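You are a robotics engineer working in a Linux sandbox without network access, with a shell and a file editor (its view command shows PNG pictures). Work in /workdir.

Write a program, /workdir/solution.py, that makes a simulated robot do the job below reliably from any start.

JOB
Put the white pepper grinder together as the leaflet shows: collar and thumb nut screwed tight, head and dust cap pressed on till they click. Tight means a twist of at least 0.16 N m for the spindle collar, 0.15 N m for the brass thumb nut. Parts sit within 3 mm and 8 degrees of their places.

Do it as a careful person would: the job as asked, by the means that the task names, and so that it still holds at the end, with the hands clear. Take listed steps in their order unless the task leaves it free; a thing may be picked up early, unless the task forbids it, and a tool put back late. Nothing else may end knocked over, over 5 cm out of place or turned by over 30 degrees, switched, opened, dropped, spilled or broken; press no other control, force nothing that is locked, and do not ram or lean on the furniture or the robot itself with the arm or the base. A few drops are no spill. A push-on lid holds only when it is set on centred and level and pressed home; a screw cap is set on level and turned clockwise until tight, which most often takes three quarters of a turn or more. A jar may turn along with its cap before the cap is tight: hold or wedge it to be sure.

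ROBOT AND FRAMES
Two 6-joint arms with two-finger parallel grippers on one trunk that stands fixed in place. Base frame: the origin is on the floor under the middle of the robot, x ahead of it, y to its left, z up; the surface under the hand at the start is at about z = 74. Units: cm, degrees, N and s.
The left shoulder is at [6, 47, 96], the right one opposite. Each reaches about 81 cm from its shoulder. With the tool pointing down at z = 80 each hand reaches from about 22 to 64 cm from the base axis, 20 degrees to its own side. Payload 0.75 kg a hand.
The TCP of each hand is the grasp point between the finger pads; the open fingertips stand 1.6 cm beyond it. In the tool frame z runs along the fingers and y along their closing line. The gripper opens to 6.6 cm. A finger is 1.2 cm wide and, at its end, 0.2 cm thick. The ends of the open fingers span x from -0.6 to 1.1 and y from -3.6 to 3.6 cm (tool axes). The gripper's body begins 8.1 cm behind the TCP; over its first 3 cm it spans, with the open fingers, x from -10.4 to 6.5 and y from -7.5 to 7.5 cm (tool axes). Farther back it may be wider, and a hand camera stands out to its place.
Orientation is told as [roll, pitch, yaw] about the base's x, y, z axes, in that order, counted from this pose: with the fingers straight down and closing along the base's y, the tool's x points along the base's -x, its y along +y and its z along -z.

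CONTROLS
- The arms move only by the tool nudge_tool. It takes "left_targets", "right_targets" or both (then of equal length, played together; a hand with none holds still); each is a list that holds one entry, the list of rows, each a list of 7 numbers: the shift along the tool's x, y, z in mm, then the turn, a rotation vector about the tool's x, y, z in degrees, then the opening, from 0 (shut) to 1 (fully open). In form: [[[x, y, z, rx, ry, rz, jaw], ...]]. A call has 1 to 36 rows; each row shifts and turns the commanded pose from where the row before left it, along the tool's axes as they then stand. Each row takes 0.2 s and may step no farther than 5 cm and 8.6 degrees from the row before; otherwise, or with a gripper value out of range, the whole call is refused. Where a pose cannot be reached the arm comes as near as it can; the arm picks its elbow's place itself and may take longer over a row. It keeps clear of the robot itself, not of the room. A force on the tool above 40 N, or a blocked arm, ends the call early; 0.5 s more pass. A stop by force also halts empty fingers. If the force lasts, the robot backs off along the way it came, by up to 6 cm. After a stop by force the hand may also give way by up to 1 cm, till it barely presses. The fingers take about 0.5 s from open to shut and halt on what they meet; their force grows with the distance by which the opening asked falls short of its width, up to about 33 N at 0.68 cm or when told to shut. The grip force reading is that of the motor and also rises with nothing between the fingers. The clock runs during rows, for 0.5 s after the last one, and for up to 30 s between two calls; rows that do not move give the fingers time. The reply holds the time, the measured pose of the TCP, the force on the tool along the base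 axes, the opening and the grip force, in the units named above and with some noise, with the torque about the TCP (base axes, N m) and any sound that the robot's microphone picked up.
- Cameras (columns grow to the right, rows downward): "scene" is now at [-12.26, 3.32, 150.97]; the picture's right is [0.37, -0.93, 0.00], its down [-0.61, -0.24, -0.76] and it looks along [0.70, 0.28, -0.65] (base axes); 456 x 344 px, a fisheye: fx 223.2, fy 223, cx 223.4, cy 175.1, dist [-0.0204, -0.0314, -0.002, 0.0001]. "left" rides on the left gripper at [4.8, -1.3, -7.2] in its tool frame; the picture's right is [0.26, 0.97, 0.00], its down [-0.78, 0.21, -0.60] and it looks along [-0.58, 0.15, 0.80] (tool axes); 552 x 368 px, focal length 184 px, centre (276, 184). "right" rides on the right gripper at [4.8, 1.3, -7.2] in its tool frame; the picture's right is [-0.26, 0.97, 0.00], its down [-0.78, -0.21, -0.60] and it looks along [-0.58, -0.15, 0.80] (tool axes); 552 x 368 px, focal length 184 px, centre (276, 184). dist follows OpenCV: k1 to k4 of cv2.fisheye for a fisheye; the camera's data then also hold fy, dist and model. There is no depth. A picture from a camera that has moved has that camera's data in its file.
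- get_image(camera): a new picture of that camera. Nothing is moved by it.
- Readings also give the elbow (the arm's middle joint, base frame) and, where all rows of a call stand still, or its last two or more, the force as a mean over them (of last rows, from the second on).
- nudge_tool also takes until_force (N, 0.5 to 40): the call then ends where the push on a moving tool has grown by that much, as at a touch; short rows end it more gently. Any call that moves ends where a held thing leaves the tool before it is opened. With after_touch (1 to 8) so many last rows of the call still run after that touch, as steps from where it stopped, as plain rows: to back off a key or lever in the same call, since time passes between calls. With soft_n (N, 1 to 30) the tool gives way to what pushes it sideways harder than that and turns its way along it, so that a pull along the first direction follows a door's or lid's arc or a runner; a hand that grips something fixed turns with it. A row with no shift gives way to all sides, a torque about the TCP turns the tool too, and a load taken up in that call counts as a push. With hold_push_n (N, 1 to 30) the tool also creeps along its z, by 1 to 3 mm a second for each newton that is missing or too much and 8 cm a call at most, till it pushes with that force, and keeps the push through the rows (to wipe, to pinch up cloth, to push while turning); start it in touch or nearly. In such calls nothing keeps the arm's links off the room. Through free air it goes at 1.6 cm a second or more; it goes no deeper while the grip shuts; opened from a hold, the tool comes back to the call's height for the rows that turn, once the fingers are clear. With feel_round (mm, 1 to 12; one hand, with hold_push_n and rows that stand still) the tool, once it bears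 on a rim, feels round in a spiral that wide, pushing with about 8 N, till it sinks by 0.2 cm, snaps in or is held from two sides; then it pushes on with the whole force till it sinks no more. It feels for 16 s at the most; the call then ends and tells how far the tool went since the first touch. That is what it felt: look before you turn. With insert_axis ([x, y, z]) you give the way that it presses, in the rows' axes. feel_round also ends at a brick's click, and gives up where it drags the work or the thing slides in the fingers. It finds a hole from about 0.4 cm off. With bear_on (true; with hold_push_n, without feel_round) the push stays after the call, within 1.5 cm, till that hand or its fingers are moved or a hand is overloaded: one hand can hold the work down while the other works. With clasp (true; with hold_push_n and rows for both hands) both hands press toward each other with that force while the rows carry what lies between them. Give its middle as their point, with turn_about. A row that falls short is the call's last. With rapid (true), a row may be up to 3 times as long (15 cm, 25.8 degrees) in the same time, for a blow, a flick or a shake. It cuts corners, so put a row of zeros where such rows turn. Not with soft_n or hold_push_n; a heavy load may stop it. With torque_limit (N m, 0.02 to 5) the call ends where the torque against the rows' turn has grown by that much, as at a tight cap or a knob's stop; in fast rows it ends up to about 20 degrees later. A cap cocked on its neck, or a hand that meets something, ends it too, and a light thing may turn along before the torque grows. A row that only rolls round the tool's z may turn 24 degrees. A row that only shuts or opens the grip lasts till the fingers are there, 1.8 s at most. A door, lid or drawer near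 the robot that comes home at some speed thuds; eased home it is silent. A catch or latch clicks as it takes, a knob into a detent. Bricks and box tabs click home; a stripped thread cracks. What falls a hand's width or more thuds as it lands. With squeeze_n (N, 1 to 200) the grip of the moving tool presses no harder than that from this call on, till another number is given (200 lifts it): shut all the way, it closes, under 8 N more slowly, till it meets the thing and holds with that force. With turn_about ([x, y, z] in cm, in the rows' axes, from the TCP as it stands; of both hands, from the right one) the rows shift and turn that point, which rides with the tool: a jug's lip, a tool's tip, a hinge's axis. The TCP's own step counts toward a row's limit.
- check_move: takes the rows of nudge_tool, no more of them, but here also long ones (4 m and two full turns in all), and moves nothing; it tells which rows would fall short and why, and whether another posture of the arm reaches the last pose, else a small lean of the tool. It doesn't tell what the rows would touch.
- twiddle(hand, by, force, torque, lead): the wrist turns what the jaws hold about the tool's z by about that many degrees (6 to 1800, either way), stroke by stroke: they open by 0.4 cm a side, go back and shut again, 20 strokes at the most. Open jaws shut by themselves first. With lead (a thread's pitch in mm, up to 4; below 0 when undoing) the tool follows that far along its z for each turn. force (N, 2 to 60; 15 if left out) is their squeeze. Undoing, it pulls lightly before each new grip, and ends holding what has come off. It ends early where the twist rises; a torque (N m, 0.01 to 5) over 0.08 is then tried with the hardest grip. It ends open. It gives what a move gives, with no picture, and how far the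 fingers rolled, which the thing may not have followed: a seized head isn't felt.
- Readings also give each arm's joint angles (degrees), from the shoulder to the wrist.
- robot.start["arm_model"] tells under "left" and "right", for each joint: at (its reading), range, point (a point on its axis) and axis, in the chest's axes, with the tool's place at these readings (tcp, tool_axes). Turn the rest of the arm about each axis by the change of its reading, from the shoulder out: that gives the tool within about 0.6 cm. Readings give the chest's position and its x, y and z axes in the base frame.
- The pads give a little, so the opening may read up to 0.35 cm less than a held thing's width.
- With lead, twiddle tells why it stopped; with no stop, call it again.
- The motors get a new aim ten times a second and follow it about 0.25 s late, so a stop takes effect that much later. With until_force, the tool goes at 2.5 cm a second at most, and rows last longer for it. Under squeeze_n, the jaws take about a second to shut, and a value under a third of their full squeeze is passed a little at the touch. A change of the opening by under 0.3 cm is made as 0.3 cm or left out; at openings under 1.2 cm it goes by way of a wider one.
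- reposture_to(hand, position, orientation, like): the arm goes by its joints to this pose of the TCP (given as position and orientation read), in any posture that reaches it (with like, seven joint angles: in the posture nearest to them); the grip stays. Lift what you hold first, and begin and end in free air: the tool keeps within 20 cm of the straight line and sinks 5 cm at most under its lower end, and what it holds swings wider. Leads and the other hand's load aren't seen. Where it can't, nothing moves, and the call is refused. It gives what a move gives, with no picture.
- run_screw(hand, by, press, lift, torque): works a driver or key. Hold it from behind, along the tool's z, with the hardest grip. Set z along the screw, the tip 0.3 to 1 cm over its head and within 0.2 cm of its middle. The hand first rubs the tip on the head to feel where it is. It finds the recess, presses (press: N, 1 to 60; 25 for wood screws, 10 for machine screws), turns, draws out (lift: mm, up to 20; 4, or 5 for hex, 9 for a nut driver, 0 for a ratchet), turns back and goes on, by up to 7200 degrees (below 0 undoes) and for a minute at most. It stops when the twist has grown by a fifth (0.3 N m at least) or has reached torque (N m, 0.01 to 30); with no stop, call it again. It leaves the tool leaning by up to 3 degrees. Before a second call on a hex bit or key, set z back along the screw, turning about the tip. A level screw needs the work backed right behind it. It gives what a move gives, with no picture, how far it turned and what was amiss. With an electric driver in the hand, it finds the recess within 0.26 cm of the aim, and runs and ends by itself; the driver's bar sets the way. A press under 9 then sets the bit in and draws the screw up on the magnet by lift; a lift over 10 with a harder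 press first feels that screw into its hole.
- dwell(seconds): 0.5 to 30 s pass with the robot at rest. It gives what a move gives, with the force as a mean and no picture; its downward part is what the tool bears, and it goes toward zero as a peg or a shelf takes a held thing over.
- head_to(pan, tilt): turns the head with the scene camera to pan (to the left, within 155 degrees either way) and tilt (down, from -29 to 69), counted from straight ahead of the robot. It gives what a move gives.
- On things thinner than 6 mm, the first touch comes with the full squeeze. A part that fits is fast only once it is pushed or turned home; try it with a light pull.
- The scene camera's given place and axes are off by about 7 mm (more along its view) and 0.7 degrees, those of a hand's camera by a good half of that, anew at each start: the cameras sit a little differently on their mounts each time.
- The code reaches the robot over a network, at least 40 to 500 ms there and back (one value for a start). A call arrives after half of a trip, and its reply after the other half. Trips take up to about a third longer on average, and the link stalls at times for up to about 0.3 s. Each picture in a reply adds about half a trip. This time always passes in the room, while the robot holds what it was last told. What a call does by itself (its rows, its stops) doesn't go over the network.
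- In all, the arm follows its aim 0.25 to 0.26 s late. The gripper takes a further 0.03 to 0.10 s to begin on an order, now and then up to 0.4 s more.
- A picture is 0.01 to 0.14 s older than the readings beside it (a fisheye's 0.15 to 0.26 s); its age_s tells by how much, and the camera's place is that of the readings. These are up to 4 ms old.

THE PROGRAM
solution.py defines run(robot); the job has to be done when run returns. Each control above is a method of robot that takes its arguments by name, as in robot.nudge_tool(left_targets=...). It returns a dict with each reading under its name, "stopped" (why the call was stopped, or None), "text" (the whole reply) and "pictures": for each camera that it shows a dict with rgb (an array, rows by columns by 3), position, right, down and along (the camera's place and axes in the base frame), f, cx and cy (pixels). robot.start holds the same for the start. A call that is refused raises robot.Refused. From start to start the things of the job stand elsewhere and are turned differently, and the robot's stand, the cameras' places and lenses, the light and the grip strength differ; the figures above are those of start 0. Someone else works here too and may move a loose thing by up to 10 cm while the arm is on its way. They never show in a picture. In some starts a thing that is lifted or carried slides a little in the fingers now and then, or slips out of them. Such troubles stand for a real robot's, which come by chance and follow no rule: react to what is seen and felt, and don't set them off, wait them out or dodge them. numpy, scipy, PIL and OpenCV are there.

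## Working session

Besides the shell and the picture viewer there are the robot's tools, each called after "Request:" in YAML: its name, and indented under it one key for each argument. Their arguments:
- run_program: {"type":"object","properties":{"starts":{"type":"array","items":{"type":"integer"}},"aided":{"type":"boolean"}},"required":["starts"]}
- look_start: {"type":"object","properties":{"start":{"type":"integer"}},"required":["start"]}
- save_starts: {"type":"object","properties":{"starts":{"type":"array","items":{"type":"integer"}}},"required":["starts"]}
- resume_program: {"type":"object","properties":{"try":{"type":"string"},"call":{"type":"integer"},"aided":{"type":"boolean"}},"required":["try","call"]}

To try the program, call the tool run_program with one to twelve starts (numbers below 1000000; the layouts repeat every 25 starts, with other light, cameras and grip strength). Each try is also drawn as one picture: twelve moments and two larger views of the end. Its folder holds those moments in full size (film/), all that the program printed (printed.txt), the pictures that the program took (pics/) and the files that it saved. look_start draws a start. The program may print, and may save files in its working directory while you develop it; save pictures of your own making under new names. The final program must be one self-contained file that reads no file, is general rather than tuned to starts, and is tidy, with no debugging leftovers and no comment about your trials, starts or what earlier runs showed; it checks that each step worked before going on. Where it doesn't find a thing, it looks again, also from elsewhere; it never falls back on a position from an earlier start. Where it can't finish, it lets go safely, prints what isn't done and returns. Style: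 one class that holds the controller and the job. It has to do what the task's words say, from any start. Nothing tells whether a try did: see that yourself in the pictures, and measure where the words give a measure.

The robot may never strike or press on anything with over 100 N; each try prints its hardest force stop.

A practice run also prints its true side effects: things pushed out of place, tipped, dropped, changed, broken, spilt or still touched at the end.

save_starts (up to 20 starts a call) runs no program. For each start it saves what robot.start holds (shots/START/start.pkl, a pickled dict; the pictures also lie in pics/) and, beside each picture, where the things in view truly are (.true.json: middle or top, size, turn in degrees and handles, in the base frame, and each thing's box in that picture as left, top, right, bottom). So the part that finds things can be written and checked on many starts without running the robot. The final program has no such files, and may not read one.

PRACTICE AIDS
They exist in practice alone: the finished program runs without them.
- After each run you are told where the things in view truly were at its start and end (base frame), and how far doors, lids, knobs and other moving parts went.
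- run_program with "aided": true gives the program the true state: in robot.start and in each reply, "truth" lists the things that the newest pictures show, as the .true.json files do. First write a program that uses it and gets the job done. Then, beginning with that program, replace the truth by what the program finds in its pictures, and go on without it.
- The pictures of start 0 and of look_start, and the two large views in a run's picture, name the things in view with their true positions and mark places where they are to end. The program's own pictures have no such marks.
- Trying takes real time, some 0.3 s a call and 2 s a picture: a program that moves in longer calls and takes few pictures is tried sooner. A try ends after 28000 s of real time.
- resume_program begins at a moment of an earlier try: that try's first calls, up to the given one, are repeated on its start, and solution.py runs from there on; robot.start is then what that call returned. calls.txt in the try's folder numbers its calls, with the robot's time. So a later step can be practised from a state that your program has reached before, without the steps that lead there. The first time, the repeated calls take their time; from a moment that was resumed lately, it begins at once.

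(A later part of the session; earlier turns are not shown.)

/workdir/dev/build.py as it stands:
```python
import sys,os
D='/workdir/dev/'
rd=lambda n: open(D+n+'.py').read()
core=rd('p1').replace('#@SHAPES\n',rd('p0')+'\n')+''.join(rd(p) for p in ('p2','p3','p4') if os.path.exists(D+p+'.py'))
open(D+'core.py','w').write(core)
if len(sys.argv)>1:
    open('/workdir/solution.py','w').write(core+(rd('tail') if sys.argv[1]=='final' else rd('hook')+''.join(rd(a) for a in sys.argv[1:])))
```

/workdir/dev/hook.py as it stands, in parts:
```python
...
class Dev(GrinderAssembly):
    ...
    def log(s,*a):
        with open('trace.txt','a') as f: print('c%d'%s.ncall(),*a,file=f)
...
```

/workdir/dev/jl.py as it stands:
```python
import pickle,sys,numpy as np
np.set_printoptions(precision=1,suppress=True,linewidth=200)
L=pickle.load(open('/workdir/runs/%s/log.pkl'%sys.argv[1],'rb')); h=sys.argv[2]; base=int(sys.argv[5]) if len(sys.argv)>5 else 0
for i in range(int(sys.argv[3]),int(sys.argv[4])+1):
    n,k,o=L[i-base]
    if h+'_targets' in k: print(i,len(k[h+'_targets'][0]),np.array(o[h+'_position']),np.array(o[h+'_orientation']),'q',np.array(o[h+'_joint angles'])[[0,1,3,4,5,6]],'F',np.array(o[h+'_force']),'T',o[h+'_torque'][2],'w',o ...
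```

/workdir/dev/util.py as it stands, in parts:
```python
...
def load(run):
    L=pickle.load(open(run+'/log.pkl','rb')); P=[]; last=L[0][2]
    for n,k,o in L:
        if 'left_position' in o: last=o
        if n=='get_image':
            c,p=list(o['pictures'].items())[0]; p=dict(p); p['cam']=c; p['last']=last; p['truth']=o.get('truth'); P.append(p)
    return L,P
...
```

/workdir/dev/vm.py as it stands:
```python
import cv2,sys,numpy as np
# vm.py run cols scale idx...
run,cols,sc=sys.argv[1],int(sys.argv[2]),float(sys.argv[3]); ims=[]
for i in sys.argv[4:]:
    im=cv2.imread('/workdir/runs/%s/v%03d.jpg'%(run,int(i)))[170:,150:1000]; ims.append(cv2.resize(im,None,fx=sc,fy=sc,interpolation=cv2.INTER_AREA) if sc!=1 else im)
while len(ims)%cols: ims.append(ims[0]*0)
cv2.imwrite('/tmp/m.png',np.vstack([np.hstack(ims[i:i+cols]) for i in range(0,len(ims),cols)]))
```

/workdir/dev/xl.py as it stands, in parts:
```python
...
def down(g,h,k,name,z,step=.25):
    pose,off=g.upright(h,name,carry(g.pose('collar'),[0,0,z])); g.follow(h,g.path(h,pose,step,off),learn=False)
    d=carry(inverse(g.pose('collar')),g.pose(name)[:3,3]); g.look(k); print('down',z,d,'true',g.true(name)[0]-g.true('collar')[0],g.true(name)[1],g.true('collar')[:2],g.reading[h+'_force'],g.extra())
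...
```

```bash
cd /workdir; python dev/jl.py 030_start131 left 26 70 | cut -c1-200; python dev/vm.py 030_start131 2 0.7 7 8 9 10
```

```text
27 9 [49.3  8.8 80.8] [ -0.3 -47.1 -40.9] q [ 41.4  36.9 100.4   1.5  -4.3  -1.2] F [-7.1  8.9  5.9] T -0.07 w 6.59 
29 3 [49.4  8.7 80.8] [  0.2 -47.1 -41.5] q [ 41.5  36.9 100.1   2.3  -4.   -2.3] F [-3.8  5.7  4.2] T -0.03 w 4.84 
30 5 [49.1  8.9 81.8] [  0.4 -46.  -42. ] q [ 41.5  35.2 100.4   4.1  -1.5  -4.4] F [ 9.  -7.5 -9.3] T -0.04 w 4.84 
31 4 [49.3  8.7 82.2] [  0.6 -46.9 -42.2] q [ 41.5  35.  100.1   0.9  -2.   -1.4] F [ 0.4 -0.7 -8.4] T -0.01 w 4.84 
32 21 [32.6 -0.6 82.4] [ -0.3 -47.2 -60.4] q [ 60.7  30.5 108.9  -0.5  -6.6   0.6] F [ 6.5 -9.3 -1.9] T -0.03 w 4.8 
34 5 [33.2 -0.8 82.4] [  0.  -48.2 -59.9] q [ 60.5  31.3 108.2   3.3  -7.6  -2.9] F [-5.3 10.4  8.7] T -0.05 w 4.8 
35 6 [33.2 -0.9 82.4] [  0.1 -48.2 -60.5] q [ 60.4  31.3 108.1   0.7  -7.6  -0.7] F [ 1.3 -1.1 12.8] T -0.04 w 4.8 
36 6 [33.2 -0.9 82.4] [  0.2 -48.2 -60.6] q [ 60.5  31.3 108.1   0.8  -7.6  -0.9] F [ 2.  -0.6 15.1] T -0.03 w 4.8 
37 6 [33.1 -0.9 82.4] [ -0.1 -48.1 -60.8] q [ 60.3  31.3 108.1  -3.4  -7.5   3. ] F [ 1.3 -1.7 18.7] T 0.04 w 4.8 
41 3 [33.3 -1.3 82.4] [ -0.2 -46.9 -60.1] q [ 60.5  31.7 106.4   0.6  -4.9  -0.4] F [-6.1 12.3 16.5] T -0.06 w 4.8 
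42 3 [32.9 -0.6 82.4] [ -0.2 -46.9 -60.2] q [ 60.6  30.7 108.4   0.8  -5.9  -0.6] F [  7.2 -10.5   1.2] T 0.0 w 4.8 
44 5 [33.  -1.1 82.4] [ -0.2 -47.6 -60.5] q [ 60.6  31.4 107.7  -1.7  -6.7   1.7] F [-6.4 11.2 23. ] T -0.01 w 4.8 
45 6 [33.  -1.  82.4] [ -0.4 -48.4 -60.2] q [ 60.6  31.5 108.2  -0.5  -8.    0.7] F [ 0.6 -3.6 24.3] T 0.12 w 4.8 
46 6 [33.1 -1.  82.3] [ -0.2 -48.4 -60.1] q [ 60.6  31.5 108.2   1.1  -8.   -0.8] F [ 0.   1.2 25.7] T -0.07 w 4.8 
47 6 [33.1 -1.  82.3] [ -0.4 -48.4 -60.5] q [ 60.5  31.5 108.1  -2.7  -7.9   2.7] F [ 1.  -4.5 27.9] T 0.13 w 4.8 
51 3 [33.1 -1.2 82.4] [ -0.1 -46.6 -60.7] q [ 60.5  31.5 106.6  -3.6  -4.7   3.4] F [-6.  10.5 25.5] T 0.1 w 4.8 
52 3 [32.7 -0.5 82.4] [ -0.2 -46.4 -60.7] q [ 60.6  30.6 108.5  -2.2  -5.4   2.1] F [  6.8 -12.3  10.2] T 0.0 w 4.8 
54 5 [32.8 -0.6 82.3] [  0.5 -48.9 -61. ] q [ 60.7  31.  109.7   1.6  -9.6  -1.8] F [-2.4  7.1 36.9] T -0.12 w 4.79 
55 5 [32.8 -0.8 82.3] [  0.3 -49.3 -61.1] q [ 60.6  31.1 109.5  -0.3  -9.9   0. ] F [ 1.1  0.1 -0.4] T -0.05 w 4.79 stopped in row 3 (left hand): the force on the tool passed its limit at 40 N (the re
56 5 [32.9 -0.8 82.3] [  0.4 -48.9 -61.2] q [ 60.6  31.3 109.1  -0.6  -9.2   0.1] F [-11.6  15.5  30.2] T 0.0 w 4.77 
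57 5 [32.9 -0.8 82.3] [  0.3 -49.3 -60.7] q [ 60.7  31.3 109.3   2.2  -9.9  -2.2] F [-2.9  4.6 34.7] T -0.12 w 4.77 
61 4 [33.1 -1.1 82.4] [  0.3 -48.6 -60.9] q [ 60.6  31.6 108.    0.3  -8.2  -0.5] F [ 3.6 -4.2  1.5] T -0.01 w 4.77 stopped in row 4 (left hand): the force on the tool passed its limit at 40 N (the re
62 4 [33.1 -1.1 82.3] [  0.4 -48.6 -61. ] q [ 60.6  31.7 108.    1.3  -8.3  -1.5] F [-5.9  6.9 34.5] T 0.01 w 4.77 
63 3 [32.9 -0.6 82.3] [  0.5 -48.3 -61. ] q [ 60.7  31.  109.3   1.7  -8.5  -2. ] F [  7.  -14.3   9.8] T 0.09 w 4.77 
65 5 [32.9 -0.7 82.3] [  0.2 -50.4 -61.2] q [ 60.5  31.4 110.1  -1.6 -11.7   1.1] F [ 0.1 -1.   1.8] T 0.03 w 4.77 stopped in row 5 (left hand): the force on the tool passed its limit at 40 N (the rea
66 6 [33.  -0.8 82.3] [  0.3 -50.  -60.6] q [ 60.7  31.4 109.5   1.5 -10.9  -1.5] F [-0.5 -1.   0.5] T 0.02 w 4.77 stopped in row 5 (left hand): the force on the tool passed its limit at 40 N (the rea
67 6 [33.  -0.8 82.2] [  0.  -50.2 -60.8] q [ 60.4  31.6 109.7  -1.7 -11.5   1.3] F [-6.   6.5 37.2] T 0.05 w 4.77 
68 5 [33.  -0.8 82.2] [  0.1 -50.2 -60.7] q [ 60.5  31.6 109.6  -0.4 -11.4   0.2] F [-3.   9.2 38.9] T -0.06 w 4.77 
```

View /tmp/m.png

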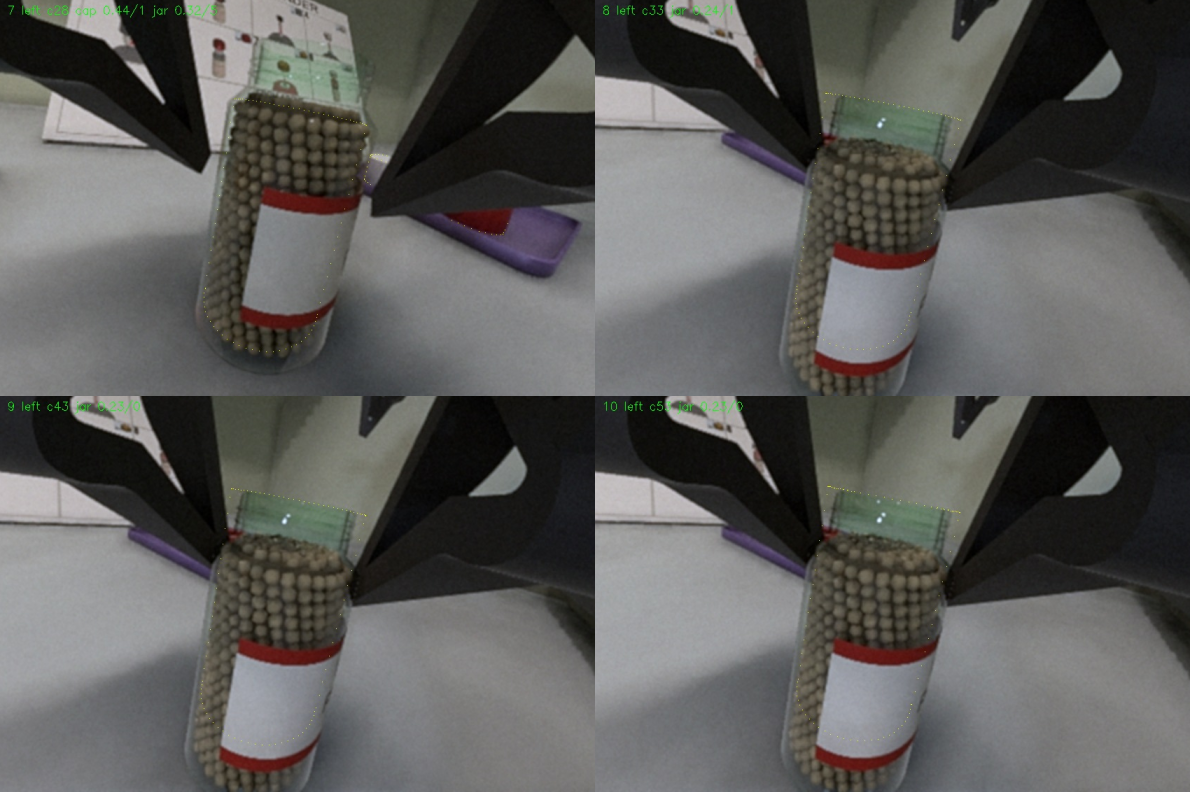

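```bash
cd /workdir; cat > /tmp/a.py <<'E'
import pickle,numpy as np
L=pickle.load(open('runs/030_start131/log.pkl','rb'))
for i in range(26,45):
    n,k,o=L[i]
    t=[x for x in o.get('truth') or [] if 'jar' in x['name']]
    print(i,n,o.get('left_position'),t and (t[0]['centre'],t[0]['foot_top_z'],t[0]['tilt']))
L=pickle.load(open('runs/030_start130/log.pkl','rb'))
for i in range(348,363):
    n,k,o=L[i]
    t=[x for x in o.get('truth') or [] if 'nut' in x['name']]
    print(i,n,o.get('right_position'),o.get('right_grip_width'),t and (t[0]['centre'],t[0]['foot_top_z'],t[0]['tilt']), len(k.get('right_targets',[[]])[0]))
print(L[352][2]['text'])
E
python /tmp/a.py; python dev/vm.py 030_start129 2 0.7 59 60 61 62 64 65; cp /tmp/m.png /tmp/m1.png; python dev/vm.py 030_start130 2 0.7 108 109 112 113
```

```text
26 get_image None ([49.6, 8.9, 78.8], [74.0, 83.7], 0)
27 nudge_tool [49.33, 8.82, 80.77] ([49.6, 8.9, 78.8], [74.0, 83.7], 0)
28 get_image None ([49.6, 8.9, 78.8], [74.0, 83.7], 0)
29 nudge_tool [49.39, 8.72, 80.83] ([49.7, 9.0, 78.9], [74.0, 83.7], 0)
30 nudge_tool [49.08, 8.88, 81.78] ([49.3, 9.1, 79.8], [74.9, 84.7], 1)
31 nudge_tool [49.31, 8.69, 82.23] ([49.7, 9.0, 80.2], [75.4, 85.1], 0)
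32 nudge_tool [32.63, -0.56, 82.41] ([33.2, -0.2, 78.9], [74.0, 83.7], 0)
33 get_image None ([33.2, -0.2, 78.9], [74.0, 83.7], 0)
34 nudge_tool [33.23, -0.84, 82.44] ([33.7, -0.6, 78.9], [74.0, 83.8], 1)
35 nudge_tool [33.19, -0.88, 82.43] ([33.7, -0.6, 78.9], [74.0, 83.8], 1)
36 nudge_tool [33.18, -0.88, 82.42] ([33.7, -0.6, 78.9], [74.0, 83.8], 1)
37 nudge_tool [33.12, -0.92, 82.39] ([33.7, -0.6, 78.9], [74.0, 83.8], 1)
38 reposture_to [33.12, -0.92, 82.39] ([33.7, -0.6, 78.9], [74.0, 83.7], 1)
39 nudge_tool [33.12, -0.92, 82.39] ([33.7, -0.6, 78.9], [74.0, 83.7], 1)
40 reposture_to [33.11, -0.92, 82.4] ([33.7, -0.6, 78.9], [74.0, 83.7], 0)
41 nudge_tool [33.34, -1.26, 82.4] ([33.8, -0.9, 78.9], [74.0, 83.8], 1)
42 nudge_tool [32.9, -0.59, 82.4] ([33.4, -0.2, 78.9], [74.0, 83.7], 0)
43 get_image None ([33.4, -0.2, 78.9], [74.0, 83.7], 0)
44 nudge_tool [33.02, -1.05, 82.37] ([33.5, -0.7, 78.8], [74.0, 83.7], 0)
348 nudge_tool [58.03, -30.31, 76.46] 4.0 ([57.9, -30.4, 75.1], [74.4, 75.9], 0) 3
349 get_image None None ([57.9, -30.4, 75.1], [74.4, 75.9], 0) 0
350 nudge_tool [58.12, -30.22, 76.61] 2.3 ([58.0, -30.3, 75.3], [74.5, 76.0], 0) 3
351 nudge_tool [58.1, -30.32, 78.81] 2.3 ([58.0, -30.4, 77.5], [76.7, 78.2], 0) 6
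352 nudge_tool [43.98, -14.94, 78.98] 0.0 ([40.0, -13.7, 74.7], [74.0, 75.5], 180) 28
353 reposture_to [43.95, -15.03, 78.74] 0.0 ([40.0, -13.7, 74.7], [74.0, 75.5], 180) 0
354 nudge_tool [43.84, -15.14, 78.59] 6.59 ([40.0, -13.7, 74.7], [74.0, 75.5], 180) 3
355 nudge_tool [43.76, -15.16, 85.89] 6.59 ([40.0, -13.7, 74.7], [74.0, 75.5], 180) 8
356 nudge_tool [39.41, -19.64, 92.96] 6.59 ([40.0, -13.7, 74.7], [74.0, 75.5], 180) 8
357 reposture_to [39.4, -19.66, 92.96] 6.59 ([40.0, -13.7, 74.7], [74.0, 75.5], 180) 0
358 nudge_tool [39.38, -19.67, 92.96] 6.59 ([40.0, -13.7, 74.7], [74.0, 75.5], 180) 0
359 reposture_to [39.31, -19.71, 92.96] 6.59 ([40.0, -13.7, 74.7], [74.0, 75.5], 180) 0
360 nudge_tool [39.3, -19.73, 92.97] 6.59 ([40.0, -13.7, 74.7], [74.0, 75.5], 180) 0
361 nudge_tool [38.59, -19.64, 92.88] 6.59 ([40.0, -13.7, 74.7], [74.0, 75.5], 180) 5
362 get_image None None ([40.0, -13.7, 74.7], [74.0, 75.5], 180) 0
time: 599.5
left_position: [32.63, 11.03, 87.27]
left_orientation: [-2.3, -62.0, -67.2]
left_force: [0.2, 0.1, -1.3]
left_torque: [0.01, 0.01, -0.06]
left_grip_width: 6.56
left_grip_force: 0.1
left_joint angles: [43.4, 16.3, 0.0, 135.6, -39.6, -38.2, 21.0]
left_elbow: [16.27, 37.31, 123.08]
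right_position: [43.98, -14.94, 78.98]
right_orientation: [0.1, -19.8, 34.7]
right_force: [-4.7, -2.6, -0.3]
right_torque: [0.16, -0.25, 0.03]
right_grip_width: 0.0
right_grip_force: 26.0
right_joint angles: [41.0, 32.2, 0.0, 100.8, -4.3, 27.4, 9.6]
right_elbow: [21.9, -33.19, 118.21]
right joints allow a turn about the tool's z of: [160.0, -180.0]
chest position: [0.01, 0.0, 95.99]
chest axes: [[1.0, 0.0, 0.0], [0.0, 1.0, 0.0], [0.0, 0.0, 1.0]]
head pan, tilt: [16.4, 43.4]
stopped in row 22 (right hand): the held thing left the tool; the commanded pose is now the measured one
```

View /tmp/m1.png

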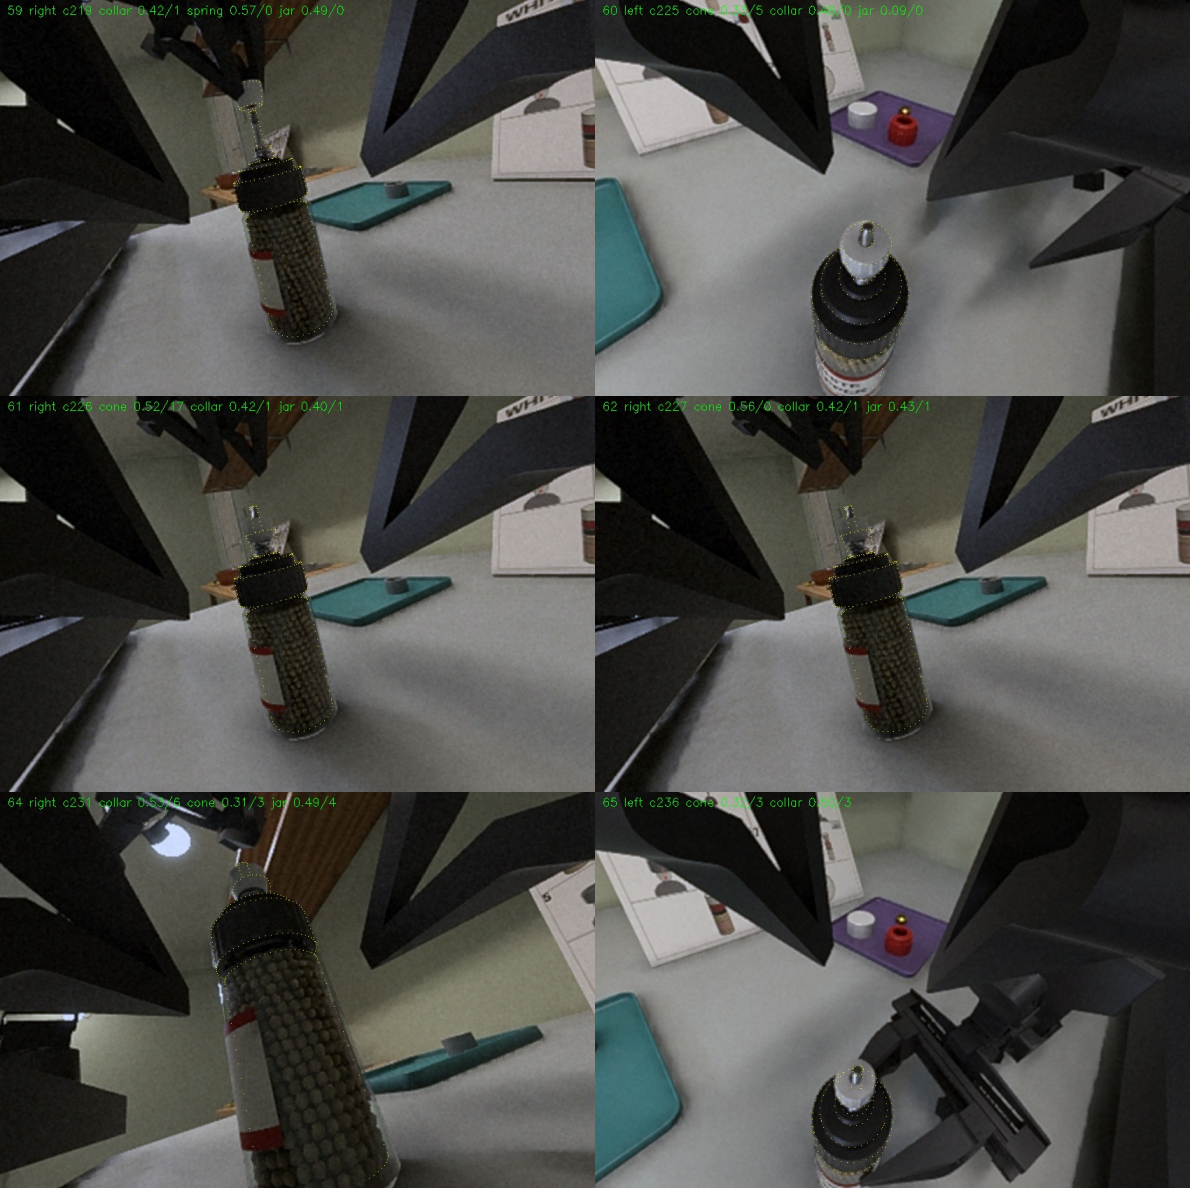

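View /tmp/m.png

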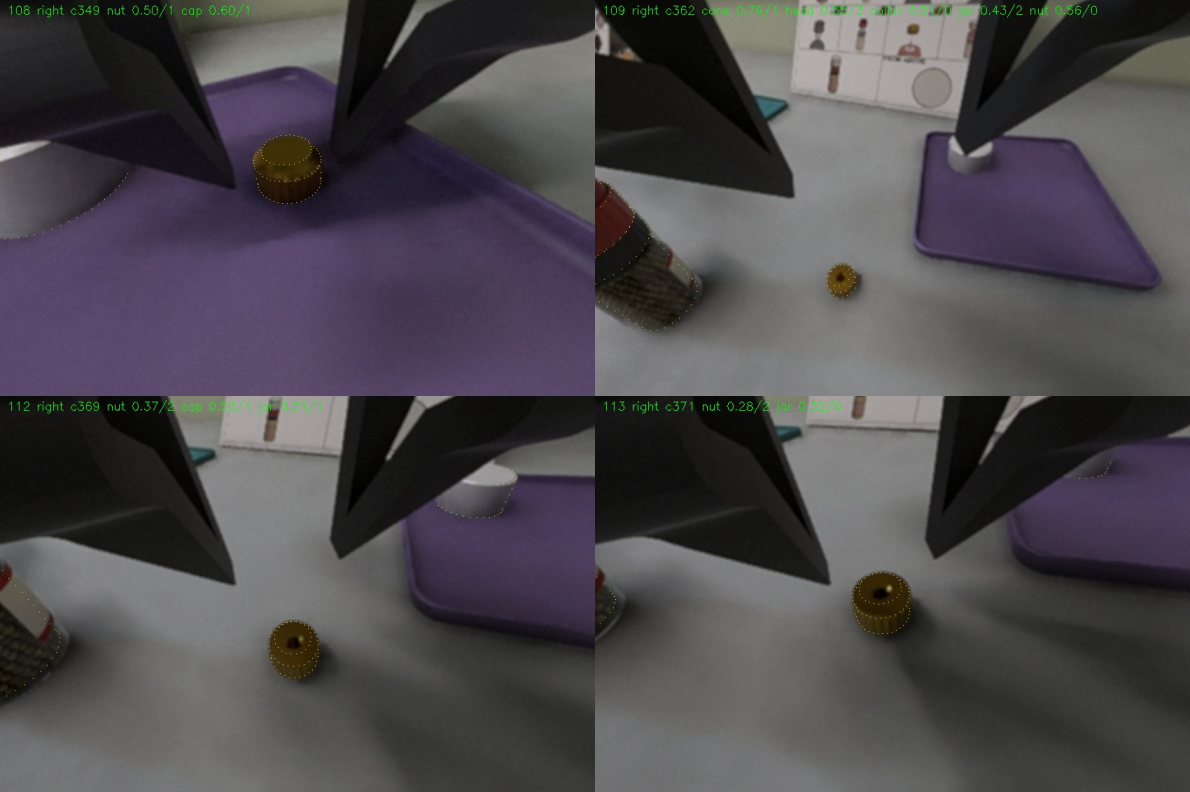

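```bash
cd /workdir; cat > dev/slides.py <<'E'
import pickle,numpy as np,glob,sys
from scipy.spatial.transform import Rotation as R
np.set_printoptions(precision=1,suppress=True,linewidth=200)
W={'spindle collar':5,'ring burr':3.5,'cone burr':2.2,'coil spring':1.3,'grinder head':5,'brass thumb nut':2.4,'dust cap':5.2,'white pepper jar':5}
for d in sorted(sum([glob.glob('/workdir/runs/%s*/log.pkl'%a) for a in sys.argv[1:]],[])):
    L=pickle.load(open(d,'rb')); prev={}; out=[]; carries=0
    for i,(n,k,o) in enumerate(L):
        if n!='nudge_tool': continue
        if 'left the tool' in o['text']: out.append('c%d LEFT'%i)
        for h in('left','right'):
            if h+'_targets' not in k: continue
            p=np.array(o[h+'_position']); A=R.from_euler('xyz',o[h+'_orientation'],degrees=True).as_matrix()
            shut=k[h+'_targets'][0][-1][6]==0
            for t in o.get('truth') or []:
                if t['name'] in W:
                    c=np.array(t['centre']); r=A.T@(c-p); key=(h,t['name'])
                    if key in prev and shut:
                        r0,p0,tl0=prev[key]
                        if np.linalg.norm(p-p0)>3: carries+=1
                        if np.linalg.norm(p-p0)>1.2 and (np.linalg.norm(r-r0)>0.4) : out.append('c%d %s d%s way %.0f tilt %s>%s'%(i,t['name'].split()[-1],r-r0,np.linalg.norm(p-p0),tl0,t['tilt']))
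                    if shut and np.hypot(*(c-p)[:2])<1.8 and abs(c[2]-p[2])<3.5 and abs(o[h+'_grip_width']+.15-W[t['name']])<.3 and (key in prev or c[2]<80): prev[key]=(r,p,t['tilt'])
                    else: prev.pop(key,None)
    print(d.split('/')[3],carries,'; '.join(out))
E
python dev/slides.py 028 029 030 | cut -c1-420
```

```text
028_start100 24 
028_start101 21 c313 nut d[ 0.1  0.4 -0.3] way 22 tilt 0>1
028_start102 29 c31 jar d[-0.2  0.4  0.1] way 24 tilt 0>0; c189 spring d[-0.3  0.3  0.2] way 34 tilt 0>1; c193 spring d[ 0.  -0.4 -0. ] way 15 tilt 1>1; c232 burr d[-0.3  0.3  0.2] way 36 tilt 0>1; c476 head d[ 0.3 -0.4  0.1] way 22 tilt 3>29
028_start103 22 
028_start104 25 c61 collar d[-0.3  0.  -0.4] way 14 tilt 2>1; c351 nut d[ 0.3  0.3 -0.1] way 26 tilt 0>1; c674 cap d[ 0.4  0.3 -0. ] way 23 tilt 1>2
028_start105 20 c175 spring d[ 0.2  0.5 -0. ] way 15 tilt 1>1; c214 burr d[ 0.2  0.6 -0.1] way 15 tilt 0>1; c254 burr d[ 0.1  0.6 -0.1] way 15 tilt 1>1
028_start106 1 
028_start107 20 c70 collar d[-0.2 -0.1 -0.3] way 13 tilt 5>0; c273 burr d[-0.1 -0.3 -0.4] way 15 tilt 1>1; c383 nut d[-0.2 -0.6  0. ] way 23 tilt 1>2
028_start108 26 c95 collar d[-0.2  0.2 -0.6] way 15 tilt 5>2
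028_start109 4 
028_start110 21 c166 spring d[0.  0.5 0.1] way 15 tilt 1>0; c198 burr d[ 0.   0.5 -0. ] way 14 tilt 1>1; c242 burr d[ 0.1 -0.2 -0.3] way 24 tilt 0>1; c244 burr d[0.  0.5 0. ] way 15 tilt 1>1; c314 LEFT; c314 nut d[ 0.4 -1.8 -2.2] way 10 tilt 1>0; c353 LEFT; c426 LEFT
028_start111 35 c628 head d[0.5 0.  1.5] way 2 tilt 8>13
029_start102 9 
030_start108 23 c29 jar d[-0.8  0.1 -1.4] way 24 tilt 0>1; c333 nut d[0.4 0.1 0. ] way 21 tilt 0>0
030_start109 22 
030_start110 22 c173 spring d[-0.1  0.5 -0.1] way 14 tilt 1>1; c210 burr d[ 0.   0.5 -0. ] way 14 tilt 1>1; c247 burr d[-0.   0.5 -0.4] way 14 tilt 1>1; c344 nut d[0.  0.4 0. ] way 15 tilt 0>0
030_start125 22 
030_start126 23 
030_start127 22 c35 jar d[-0.3  0.4  0.2] way 24 tilt 1>0; c62 collar d[-0.2  0.4 -0.1] way 25 tilt 0>0; c181 spring d[-0.4  0.4  0.2] way 33 tilt 0>1; c243 burr d[-0.3  0.2  0.1] way 34 tilt 1>1; c277 burr d[-0.2  0.4 -0. ] way 26 tilt 0>1
030_start128 23 
030_start129 10 
030_start130 16 c188 spring d[ 0.   0.6 -0.1] way 14 tilt 1>1; c225 burr d[ 0.2  0.7 -0. ] way 14 tilt 1>1; c261 burr d[ 0.1  0.7 -0. ] way 14 tilt 1>1; c352 LEFT; c352 nut d[-3.3  3.4 -2. ] way 21 tilt 0>180
030_start131 1 c32 jar d[-1.2  0.2 -0.9] way 19 tilt 0>0
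030_start132 22 c356 nut d[-0.2 -0.6  0.1] way 24 tilt 0>1; c545 cap d[-0.2 -0.4  0.1] way 20 tilt 0>1; c553 cap d[-0.3 -0.3  0.1] way 14 tilt 1>3
030_start137 22 
```

```bash
cd /workdir; cat > dev/tr.py <<'E'
import pickle,numpy as np,sys
L=pickle.load(open('/workdir/runs/%s/log.pkl'%sys.argv[1],'rb')); h,name=sys.argv[2:4]; base=int(sys.argv[6]) if len(sys.argv)>6 else 0
for i in range(int(sys.argv[4]),min(int(sys.argv[5])+1,len(L)+base)):
    n,k,o=L[i-base]
    t=[x for x in o.get('truth') or [] if name in x['name']]
    if h+'_targets' in k: print(i,'t%.0f'%o['time'],len(k[h+'_targets'][0]),o.get(h+'_position'),o.get(h+'_force'),o.get(h+'_grip_width'),o.get(h+'_grip_force'),t and (t[0]['centre'],t[0]['foot_top_z'],t[0]['tilt']),(o['stopped'] or '')[:70])
E
python dev/tr.py 030_start108 left jar 24 42;python dev/tr.py 030_start108 right jar 24 42; echo; python dev/tr.py 028_start108 left jar 24 42; python dev/tr.py 028_start108 right jar 24 42; echo;  python dev/tr.py 028_start110 right nut 308 318; python dev/tr.py 028_start110 right nut 348 356;python dev/tr.py 028_start110 right nut 420 428; python dev/tr.py 030_start131 left jar 26 35
```

```text
25 t54 3 [57.21, -3.54, 80.24] [-6.1, -6.1, 4.2] 4.92 32.9 ([57.3, -2.9, 78.9], [74.0, 83.7], 0) 
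26 t56 5 [57.01, -3.8, 80.67] [13.4, 12.0, -10.2] 4.92 32.9 ([57.1, -3.2, 79.3], [74.4, 84.2], 1) 
27 t57 5 [57.11, -3.62, 81.25] [1.1, 1.3, -9.9] 4.92 32.9 ([57.2, -3.0, 79.9], [75.0, 84.8], 1) 
28 t59 4 [57.18, -3.6, 81.58] [15.9, 13.9, -9.4] 4.92 33.0 ([57.3, -2.9, 80.2], [75.3, 85.1], 0) 
29 t65 27 [33.06, -0.33, 82.23] [6.3, 11.7, -10.1] 4.92 32.7 ([33.1, 0.8, 79.3], [74.3, 84.2], 1) 
31 t68 6 [33.28, 0.03, 81.81] [-4.7, -9.3, 6.6] 4.92 32.5 ([33.3, 1.2, 78.9], [74.0, 83.8], 1) 
32 t70 5 [33.26, 0.03, 81.79] [-0.1, -3.4, 9.4] 4.92 33.3 ([33.2, 1.2, 78.9], [74.0, 83.8], 1) 
33 t71 5 [33.26, 0.04, 81.8] [-1.3, -1.1, 12.3] 4.92 33.0 ([33.2, 1.2, 78.9], [74.0, 83.8], 1) 
34 t73 5 [33.27, 0.03, 81.79] [1.5, -1.2, 14.5] 4.92 33.6 ([33.2, 1.2, 78.9], [74.0, 83.8], 1) 
35 t76 11 [33.45, 0.29, 81.75] [-3.4, -7.4, 24.2] 4.92 33.0 ([33.4, 1.4, 78.9], [74.0, 83.7], 0) 
36 t77 4 [33.41, 0.36, 81.75] [-0.8, -2.4, 2.1] 4.92 32.6 ([33.4, 1.5, 78.9], [74.0, 83.7], 0) 
37 t79 3 [33.38, 0.37, 81.76] [1.2, 2.8, 0.8] 6.6 0.0 ([33.4, 1.4, 78.8], [74.0, 83.7], 0) 
39 t83 14 [30.54, -4.59, 88.45] [5.9, 9.8, -6.7] 6.6 0.1 ([33.4, 1.4, 78.8], [74.0, 83.7], 0) 
42 t87 3 [40.09, -18.59, 92.76] [3.6, 3.7, -5.0] 6.6 0.0 ([33.4, 1.4, 78.8], [74.0, 83.7], 0) 

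41 t86 10 [50.52, 27.18, 86.37] [-8.9, 4.3, 2.0] 6.6 0.1 ([33.2, 0.9, 78.8], [74.0, 83.7], 0) 
25 t54 3 [57.25, -3.35, 80.37] [-1.1, -1.9, 3.3] 4.92 33.0 ([57.3, -2.7, 78.9], [74.0, 83.7], 0) 
26 t56 6 [56.95, -3.51, 81.26] [14.4, 12.3, -9.6] 4.92 32.6 ([57.0, -3.0, 79.8], [74.8, 84.7], 1) 
27 t58 5 [57.19, -3.29, 82.01] [2.4, 3.8, -8.0] 4.92 33.0 ([57.2, -2.8, 80.5], [75.6, 85.4], 1) 
28 t59 3 [57.15, -3.45, 82.07] [15.9, 14.4, -8.4] 4.92 33.1 ([57.2, -2.9, 80.6], [75.7, 85.5], 1) 
29 t60 3 [57.2, -3.42, 82.29] [-0.9, 0.7, -8.9] 4.92 33.0 ([57.2, -2.9, 80.8], [75.9, 85.7], 1) 
30 t66 23 [33.28, -0.05, 82.92] [7.4, 11.6, -9.2] 4.92 32.8 ([33.1, 0.8, 81.6], [76.7, 86.4], 0) 
32 t68 8 [33.37, 0.04, 81.18] [-5.9, -10.3, 2.5] 4.92 33.0 ([33.2, 0.9, 79.8], [74.9, 84.8], 2) 
33 t70 4 [33.36, -0.01, 80.94] [-6.1, -10.0, 3.3] 4.92 33.0 ([33.1, 0.8, 79.5], [74.6, 84.5], 2) 
34 t72 8 [33.46, 0.22, 80.3] [-5.2, -6.9, 5.5] 4.92 32.8 ([33.3, 1.1, 78.9], [74.0, 83.8], 2) 
35 t74 4 [33.45, 0.24, 80.3] [-1.4, -2.7, -4.5] 4.92 33.1 ([33.3, 1.1, 78.9], [74.0, 83.9], 2) 
36 t75 3 [33.51, 0.33, 80.4] [2.8, 5.7, -3.4] 6.6 0.0 ([33.2, 0.9, 78.8], [74.0, 83.7], 0) 
38 t79 14 [31.0, -3.87, 88.42] [5.7, 9.9, -6.8] 6.6 0.0 ([33.2, 0.9, 78.8], [74.0, 83.7], 0) 
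40 t82 11 [40.39, -19.15, 93.37] [0.4, 1.7, -7.0] 6.6 0.1 ([33.2, 0.9, 78.8], [74.0, 83.7], 0) 

308 t570 3 [53.56, -19.12, 75.98] [7.7, 4.6, -5.0] 4.41 0.0 ([53.7, -18.9, 75.1], [74.4, 75.9], 0) 
309 t571 3 [53.3, -19.31, 76.02] [4.0, 2.6, -7.2] 4.41 0.0 ([53.7, -18.9, 75.1], [74.4, 75.9], 0) 
310 t572 3 [53.79, -19.1, 76.49] [-13.5, -7.8, 2.8] 4.41 0.1 ([53.7, -18.9, 75.1], [74.4, 75.9], 0) 
312 t574 3 [53.76, -19.01, 76.5] [-11.2, -6.2, 3.5] 2.35 27.2 ([53.7, -18.9, 75.2], [74.4, 75.9], 0) 
313 t576 5 [53.79, -18.97, 78.02] [-1.5, -1.0, -7.7] 2.35 27.3 ([53.7, -18.8, 76.7], [76.0, 77.5], 1) 
314 t579 15 [44.97, -14.21, 78.36] [4.3, 3.7, 0.9] 0.0 21.2 ([46.9, -14.7, 75.1], [74.4, 75.9], 0) stopped in row 10 (right hand): the held thing left the tool; the comm
315 t580 4 [45.31, -14.24, 78.68] [-8.5, -8.7, 2.2] 0.0 20.9 ([46.9, -14.7, 75.1], [74.4, 75.9], 0) 
316 t583 3 [45.33, -14.21, 78.67] [3.3, 3.0, 1.5] 6.57 0.0 ([46.9, -14.7, 75.1], [74.4, 75.9], 0) 
317 t585 8 [45.7, -14.4, 85.33] [-1.4, -2.1, -6.9] 6.57 0.1 ([46.9, -14.7, 75.1], [74.4, 75.9], 0) 
318 t588 10 [40.21, -20.19, 92.95] [11.3, 8.0, -2.1] 6.57 0.0 ([46.9, -14.7, 75.1], [74.4, 75.9], 0) 
348 t643 4 [47.23, -14.8, 76.88] [2.9, 0.7, 16.0] 4.37 0.1 ([47.2, -14.4, 75.1], [74.4, 75.9], 0) 
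349 t645 4 [47.22, -14.81, 76.88] [1.7, 2.4, 14.3] 4.37 0.1 ([47.2, -14.4, 75.1], [74.4, 75.9], 0) 
350 t646 4 [47.22, -14.85, 76.89] [-3.6, -2.6, 14.5] 4.41 0.2 ([47.2, -14.4, 75.1], [74.4, 75.9], 0) 
352 t648 3 [47.09, -14.73, 76.9] [6.1, 7.3, 17.8] 2.31 26.4 ([47.1, -14.3, 75.1], [74.4, 75.9], 0) 
353 t650 5 [46.77, -15.07, 77.62] [0.8, 0.5, 0.6] 0.0 20.2 ([47.3, -14.3, 75.1], [74.4, 75.9], 0) stopped in row 4 (right hand): the held thing left the tool; the comma
420 t765 9 [50.53, -12.03, 76.87] [-2.0, -1.8, 11.1] 4.39 0.0 ([50.8, -11.5, 75.1], [74.4, 75.9], 0) 
421 t766 4 [50.54, -12.02, 76.86] [-2.0, -1.6, 13.7] 4.39 0.1 ([50.8, -11.5, 75.1], [74.4, 75.9], 0) 
422 t768 4 [50.55, -12.03, 76.86] [0.0, -0.8, 15.2] 4.39 0.2 ([50.8, -11.5, 75.1], [74.4, 75.9], 0) 
423 t769 4 [50.56, -12.03, 76.87] [-4.2, -4.7, 16.7] 4.39 0.0 ([50.8, -11.5, 75.1], [74.4, 75.9], 0) 
425 t771 3 [50.32, -11.68, 76.88] [-6.2, -4.5, 16.6] 2.1 27.4 ([50.6, -11.1, 75.1], [74.4, 75.9], 0) 
426 t773 5 [50.27, -12.0, 77.69] [-1.1, -0.6, 0.2] 0.0 20.9 ([50.9, -10.9, 75.1], [74.4, 75.9], 0) stopped in row 3 (right hand): the held thing left the tool; the comma
427 t775 4 [50.41, -11.97, 77.73] [-12.2, -10.4, 2.8] 0.0 20.6 ([50.9, -10.9, 75.1], [74.4, 75.9], 0) 
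428 t776 3 [50.4, -11.92, 77.74] [-9.1, -6.7, 2.4] 6.59 0.0 ([50.9, -10.9, 75.1], [74.4, 75.9], 0) 
27 t64 9 [49.33, 8.82, 80.77] [-7.1, 8.9, 5.9] 6.59 0.1 ([49.6, 8.9, 78.8], [74.0, 83.7], 0) 
29 t66 3 [49.39, 8.72, 80.83] [-3.8, 5.7, 4.2] 4.84 31.5 ([49.7, 9.0, 78.9], [74.0, 83.7], 0) 
30 t68 5 [49.08, 8.88, 81.78] [9.0, -7.5, -9.3] 4.84 30.6 ([49.3, 9.1, 79.8], [74.9, 84.7], 1) 
31 t70 4 [49.31, 8.69, 82.23] [0.4, -0.7, -8.4] 4.84 31.1 ([49.7, 9.0, 80.2], [75.4, 85.1], 0) 
32 t75 21 [32.63, -0.56, 82.41] [6.5, -9.3, -1.9] 4.8 30.7 ([33.2, -0.2, 78.9], [74.0, 83.7], 0) 
34 t78 5 [33.23, -0.84, 82.44] [-5.3, 10.4, 8.7] 4.8 31.3 ([33.7, -0.6, 78.9], [74.0, 83.8], 1) 
35 t80 6 [33.19, -0.88, 82.43] [1.3, -1.1, 12.8] 4.8 31.3 ([33.7, -0.6, 78.9], [74.0, 83.8], 1) 
```

```bash
cd /workdir
printf '\n\ndef run(robot):\n    GrinderAssembly(robot).assemble()\n' > dev/tail.py
for p in spring cone ring; do echo == $p; for d in runs/030_*; do grep -m1 -B2 "sits $p" $d/trace.txt | grep -o "\(look left\|look right\| !\?$p [0-9./]*\|sits.*tilt [0-9]*\|(array(\[[^]]*\]), [0-9]*\)" | grep -v "^look" | tr '\n' ' ' | cut -c1-170; echo; done; done
```

```text
== spring
 spring 0.66/4 sits spring True (11.33, 11.33) [-0.01  0.07 11.05] tilt 2 (array([ 0. ,  0. , 11.4]), 0 

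 spring 0.55/3 sits spring True (11.33, 11.33) [-0.02  0.05 11.07] tilt 1 (array([ 0. ,  0. , 11.5]), 0 

 spring 0.47/3  spring 0.60/1 sits spring True (11.33, 11.33) [ 0.05 -0.03 11.53] tilt 3 (array([ 0.1,  0. , 11.5]), 0 

 spring 0.51/3 sits spring True (11.33, 11.33) [-0.07  0.03 11.08] tilt 2 (array([ 0. ,  0. , 11.5]), 0 

 spring 0.61/2  spring 0.47/1 sits spring True (11.33, 11.33) [ 0.01 -0.07 11.46] tilt 2 (array([ 0. ,  0. , 11.5]), 0 

 spring 0.47/4 sits spring True (11.33, 11.33) [-0.05  0.06 11.07] tilt 2 (array([ 0. ,  0. , 11.5]), 0 

 spring 0.50/2  spring 0.60/1 sits spring True (11.33, 11.33) [ 0.09  0.   11.32] tilt 3 (array([ 0. ,  0. , 11.4]), 0 

 spring 0.56/2  spring 0.57/2 sits spring True (11.33, 11.33) [ 0.07 -0.03 11.4 ] tilt 3 (array([ 0. ,  0. , 11.5]), 0 

 spring 0.49/3 sits spring True (11.33, 11.33) [-0.    0.09 11.15] tilt 2 (array([ 0. ,  0.1, 11.4]), 0 


 spring 0.47/4 sits spring True (11.33, 11.33) [-0.02  0.08 11.12] tilt 2 (array([ 0. ,  0. , 11.5]), 0 

 spring 0.56/4 sits spring True (11.33, 11.33) [-0.06  0.05 11.06] tilt 1 (array([-0.1,  0. , 11.4]), 0 

== cone
 cone 0.45/1  cone 0.47/0 sits cone True (12.38, 12.38) [ 0.03  0.01 12.58] tilt 2 (array([ 0. ,  0. , 12.4]), 0 

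 cone 0.54/1  !cone 0.32/1 sits cone True (12.38, 12.38) [ 0.04 -0.   12.53] tilt 1 (array([ 0. ,  0. , 12.5]), 0 

 cone 0.34/1  cone 0.45/0 sits cone True (12.38, 12.38) [ 0.01  0.01 12.49] tilt 1 (array([ 0. ,  0. , 12.5]), 0 

 cone 0.59/1  cone 0.48/0 sits cone True (12.38, 12.38) [ 0.06 -0.04 12.48] tilt 1 (array([ 0.1,  0. , 12.5]), 0 

 cone 0.48/0  cone 0.40/2 sits cone True (12.38, 12.38) [ 0.03 -0.01 12.47] tilt 1 (array([ 0. ,  0. , 12.5]), 0 

 cone 0.51/1  !cone 0.33/0 sits cone True (12.38, 12.38) [ 0.   -0.   12.57] tilt 2 (array([ 0. ,  0. , 12.5]), 0 

 cone 0.54/1  cone 0.43/0 sits cone True (12.38, 12.38) [-0.01 -0.04 12.46] tilt 1 (array([ 0. , -0.1, 12.4]), 0 

 !cone 0.33/5  cone 0.52/17 sits cone False (12.38, 12.38) [ 0.07 -0.02 11.52] tilt 1 (array([ 0. ,  0. , 12.5]), 0 

 cone 0.38/1  !cone 0.29/1 sits cone True (12.38, 12.38) [ 0.01  0.02 12.61] tilt 1 (array([ 0. ,  0. , 12.4]), 0 


 cone 0.57/1  cone 0.38/0 sits cone True (12.38, 12.38) [ 0.01  0.02 12.55] tilt 2 (array([ 0. ,  0. , 12.5]), 0 

 cone 0.36/3  !cone 0.35/3 sits cone True (12.38, 12.38) [-0.06  0.04 12.62] tilt 3 (array([-0.1,  0. , 12.4]), 0 

== ring
 ring 0.67/3  ring 0.56/3 sits ring True (11.08, 11.08) [ 0.08 -0.06 11.27] tilt 1 (array([ 0. ,  0. , 11.2]), 0 

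 ring 0.67/3  !ring 0.32/1 sits ring True (11.08, 11.08) [ 0.03 -0.04 11.38] tilt 1 (array([ 0. ,  0. , 11.2]), 0 

 ring 0.59/3  ring 0.46/3 sits ring True (11.08, 11.08) [ 0.03 -0.04 11.23] tilt 1 (array([ 0.1,  0. , 11.2]), 0 

 ring 0.68/3  ring 0.59/1 sits ring True (11.08, 11.08) [ 0.05 -0.09 11.25] tilt 1 (array([ 0. ,  0. , 11.2]), 0 

 ring 0.69/2  ring 0.60/2 sits ring True (11.08, 11.08) [ 0.07 -0.05 11.17] tilt 1 (array([ 0. ,  0. , 11.2]), 0 

 ring 0.62/2  ring 0.44/3 sits ring True (11.08, 11.08) [ 0.01 -0.02 11.27] tilt 0 (array([ 0.1,  0. , 11.2]), 0 

 ring 0.63/1  ring 0.54/1 sits ring True (11.08, 11.08) [-0.02 -0.01 11.22] tilt 1 (array([ 0. ,  0. , 11.1]), 0 


 ring 0.68/1  ring 0.53/3 sits ring True (11.08, 11.08) [ 0.01 -0.02 11.25] tilt 1 (array([-0.1,  0. , 11.1]), 0 


 ring 0.64/4  ring 0.64/2 sits ring True (11.08, 11.08) [ 0.06 -0.04 11.24] tilt 1 (array([ 0. ,  0. , 11.2]), 0 

 ring 0.62/1  ring 0.59/3 sits ring True (11.08, 11.08) [ 0.05 -0.02 11.24] tilt 1 (array([ 0. ,  0. , 11.1]), 0 
```

```bash
cd /workdir; cat dev/off.py | head -70; python - <<'E'
import pickle
L=pickle.load(open('runs/030_start130/log.pkl','rb'))
print([x for x in L[362][2]['truth'] if 'nut' in x['name']])
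print(L[0][2]['arm_model']['right']['range'])
E
ls runs/030_start130/pics | head -5; ls runs/030_start130/pics | wc -l; ls runs/030_start130 | grep -v "^v"
```

```text
import sys,pickle,time,os; sys.path.insert(0,'/workdir/dev'); os.system('python /workdir/dev/build.py')
from core import *
np.set_printoptions(precision=2, suppress=True, linewidth=200)
NAMES={'spindle collar':'collar','ring burr':'ring','cone burr':'cone','coil spring':'spring','grinder head':'head','brass thumb nut':'nut','dust cap':'cap','white pepper jar':'jar'}
class Fake:
    def get_image(s,camera): return s.next
def replay(run):
    L=pickle.load(open(run+'/log.pkl','rb')); f=Fake(); f.start=L[0][2]; g=GrinderAssembly(f); T={}
    for n,k,o in L:
        for t in o.get('truth') or []:
            if t['name'] in NAMES: T.setdefault(NAMES[t['name']],np.r_[t['centre'][:2],t['foot_top_z'][0]])
    def gen():
        for n,k,o in L[1:]:
            if n=='get_image':
                f.next=o
                if k['camera']!='scene': yield g.picture(k['camera'])
            elif 'left_position' in o:
                g.reading=o
                for h in HANDS: g.joints[h]=g.read_joints(h,g.read_pose(h))
    return g,T,gen()
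def draw(g,v,sc=2,names=None):
    im=cv2.resize(np.clip(v['rgb'],0,255).astype('u1')[...,::-1],None,fx=sc,fy=sc,interpolation=cv2.INTER_CUBIC)
    for n in names or g.parent:
        X,_=g.edges(v,n,g.pose(n))
        if len(X):
            for u in (project(v,carry(g.relation(v['hand'],n)[0],X))[0]+.5)*sc: im[int(u[1]),int(u[0])]=(0,255,255)
    return im[::-1,::-1].copy()
def save(ims,cols,f='/tmp/m.png'):
    ims=list(ims)
    while len(ims)%cols: ims.append(ims[0]*0)
    cv2.imwrite(f,np.vstack([np.hstack(ims[i:i+cols]) for i in range(0,len(ims),cols)]))
def scatter(sets,title='',w=400,h=300):
    im=np.full((h,w,3),255,'u1'); A=np.vstack(sets); lo,hi=A.min(0),A.max(0)+1e-6
    for s,c in zip(sets,[(255,0,0),(0,160,0),(0,0,255),(0,0,0),(200,0,200)]*5):
        for p in (s-lo)/(hi-lo): cv2.circle(im,(int(10+p[0]*(w-20)),int(h-10-p[1]*(h-40))),2,c,-1)
    cv2.putText(im,'%s x %.2f..%.2f y %.2f..%.2f'%(title,lo[0],hi[0],lo[1],hi[1]),(5,15),0,.45,(0,0,0),1); cv2.rectangle(im,(0,0),(w-1,h-1),(0,0,0)); return im
[{'name': 'brass thumb nut', 'centre': [40.0, -13.7, 74.7], 'size': [2.4, 2.4, 1.5], 'yaw': -47.0, 'tilt': 180, 'foot_top_z': [74.0, 75.5]}]
[[-175.0, 175.0], [-104.0, 70.0], [0.0, 0.0], [2.0, 178.0], [-175.0, 175.0], [-105.0, 126.0], [-175.0, 175.0]]
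000_left.json
000_left.png
000_right.json
000_right.png
000_scene.json
364
calls.txt
ck_collar52.pkl
ck_cone207.pkl
ck_head279.pkl
ck_jar27.pkl
ck_nut337.pkl
ck_nut360.pkl
ck_nut410.pkl
ck_nut460.pkl
ck_nut510.pkl
ck_ring245.pkl
ck_spring168.pkl
film
film.png
log.pkl
pics
printed.txt
solution.py
trace.txt
```

```bash
cd /workdir; grep -B2 "take left ring True" runs/030_start127/trace.txt runs/030_start132/trace.txt runs/030_start125/trace.txt| cut -c1-120; cat runs/030_start127/calls.txt | sed -n 268,276p | cut -c1-150; ls runs/030_start127/pics | grep png | sed -n 60,90p | tr '\n' ' '; ls pics | head; ls shots | head -30 | tr '\n' ' '
```

```text
runs/030_start127/trace.txt-c271 look left v77 ring 0.48/0
runs/030_start127/trace.txt-c274 look left v78 ring 0.39/1
runs/030_start127/trace.txt:c275 take left ring True 3.37 27.4 [58.84 28.96 74.4 ] (array([59.3, 29.2, 74.4]), 0)
--
runs/030_start132/trace.txt-c250 look left v68 ring 0.53/0
runs/030_start132/trace.txt-c255 look left v69 ring 0.50/0
runs/030_start132/trace.txt:c256 take left ring True 3.36 32.3 [58.67 19.18 74.39] (array([59.4, 19.4, 74.5]), 0)
--
runs/030_start125/trace.txt-c253 look left v69 ring 0.51/2
runs/030_start125/trace.txt-c258 look left v70 ring 0.48/3
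runs/030_start125/trace.txt:c259 take left ring True 3.35 33.1 [59.33 16.03 74.39] (array([59.4, 15.9, 74.5]), 0)
268 493.9 s nudge_tool
269 494.0 s get_image
270 496.0 s nudge_tool
271 496.1 s get_image
272 498.8 s nudge_tool
273 500.1 s nudge_tool
274 500.3 s get_image
275 502.0 s nudge_tool
276 503.9 s nudge_tool
244_left.png 245_right.png 250_left.png 251_right.png 258_left.png 259_right.png 261_right.png 263_left.png 265_left.png 271_left.png 276_left.png 281_right.png 284_left.png 286_right.png 287_left.png 288_right.png 293_left.png 294_right.png 300_left.png 301_right.png 304_right.png 306_left.png 308_left.png 310_left.png 313_left.png 318_right.png 320_left.png 322_right.png 323_left.png 324_right.png 329_left.png 0 1 10 11 2 3 4 5 6 7 8 9 
```

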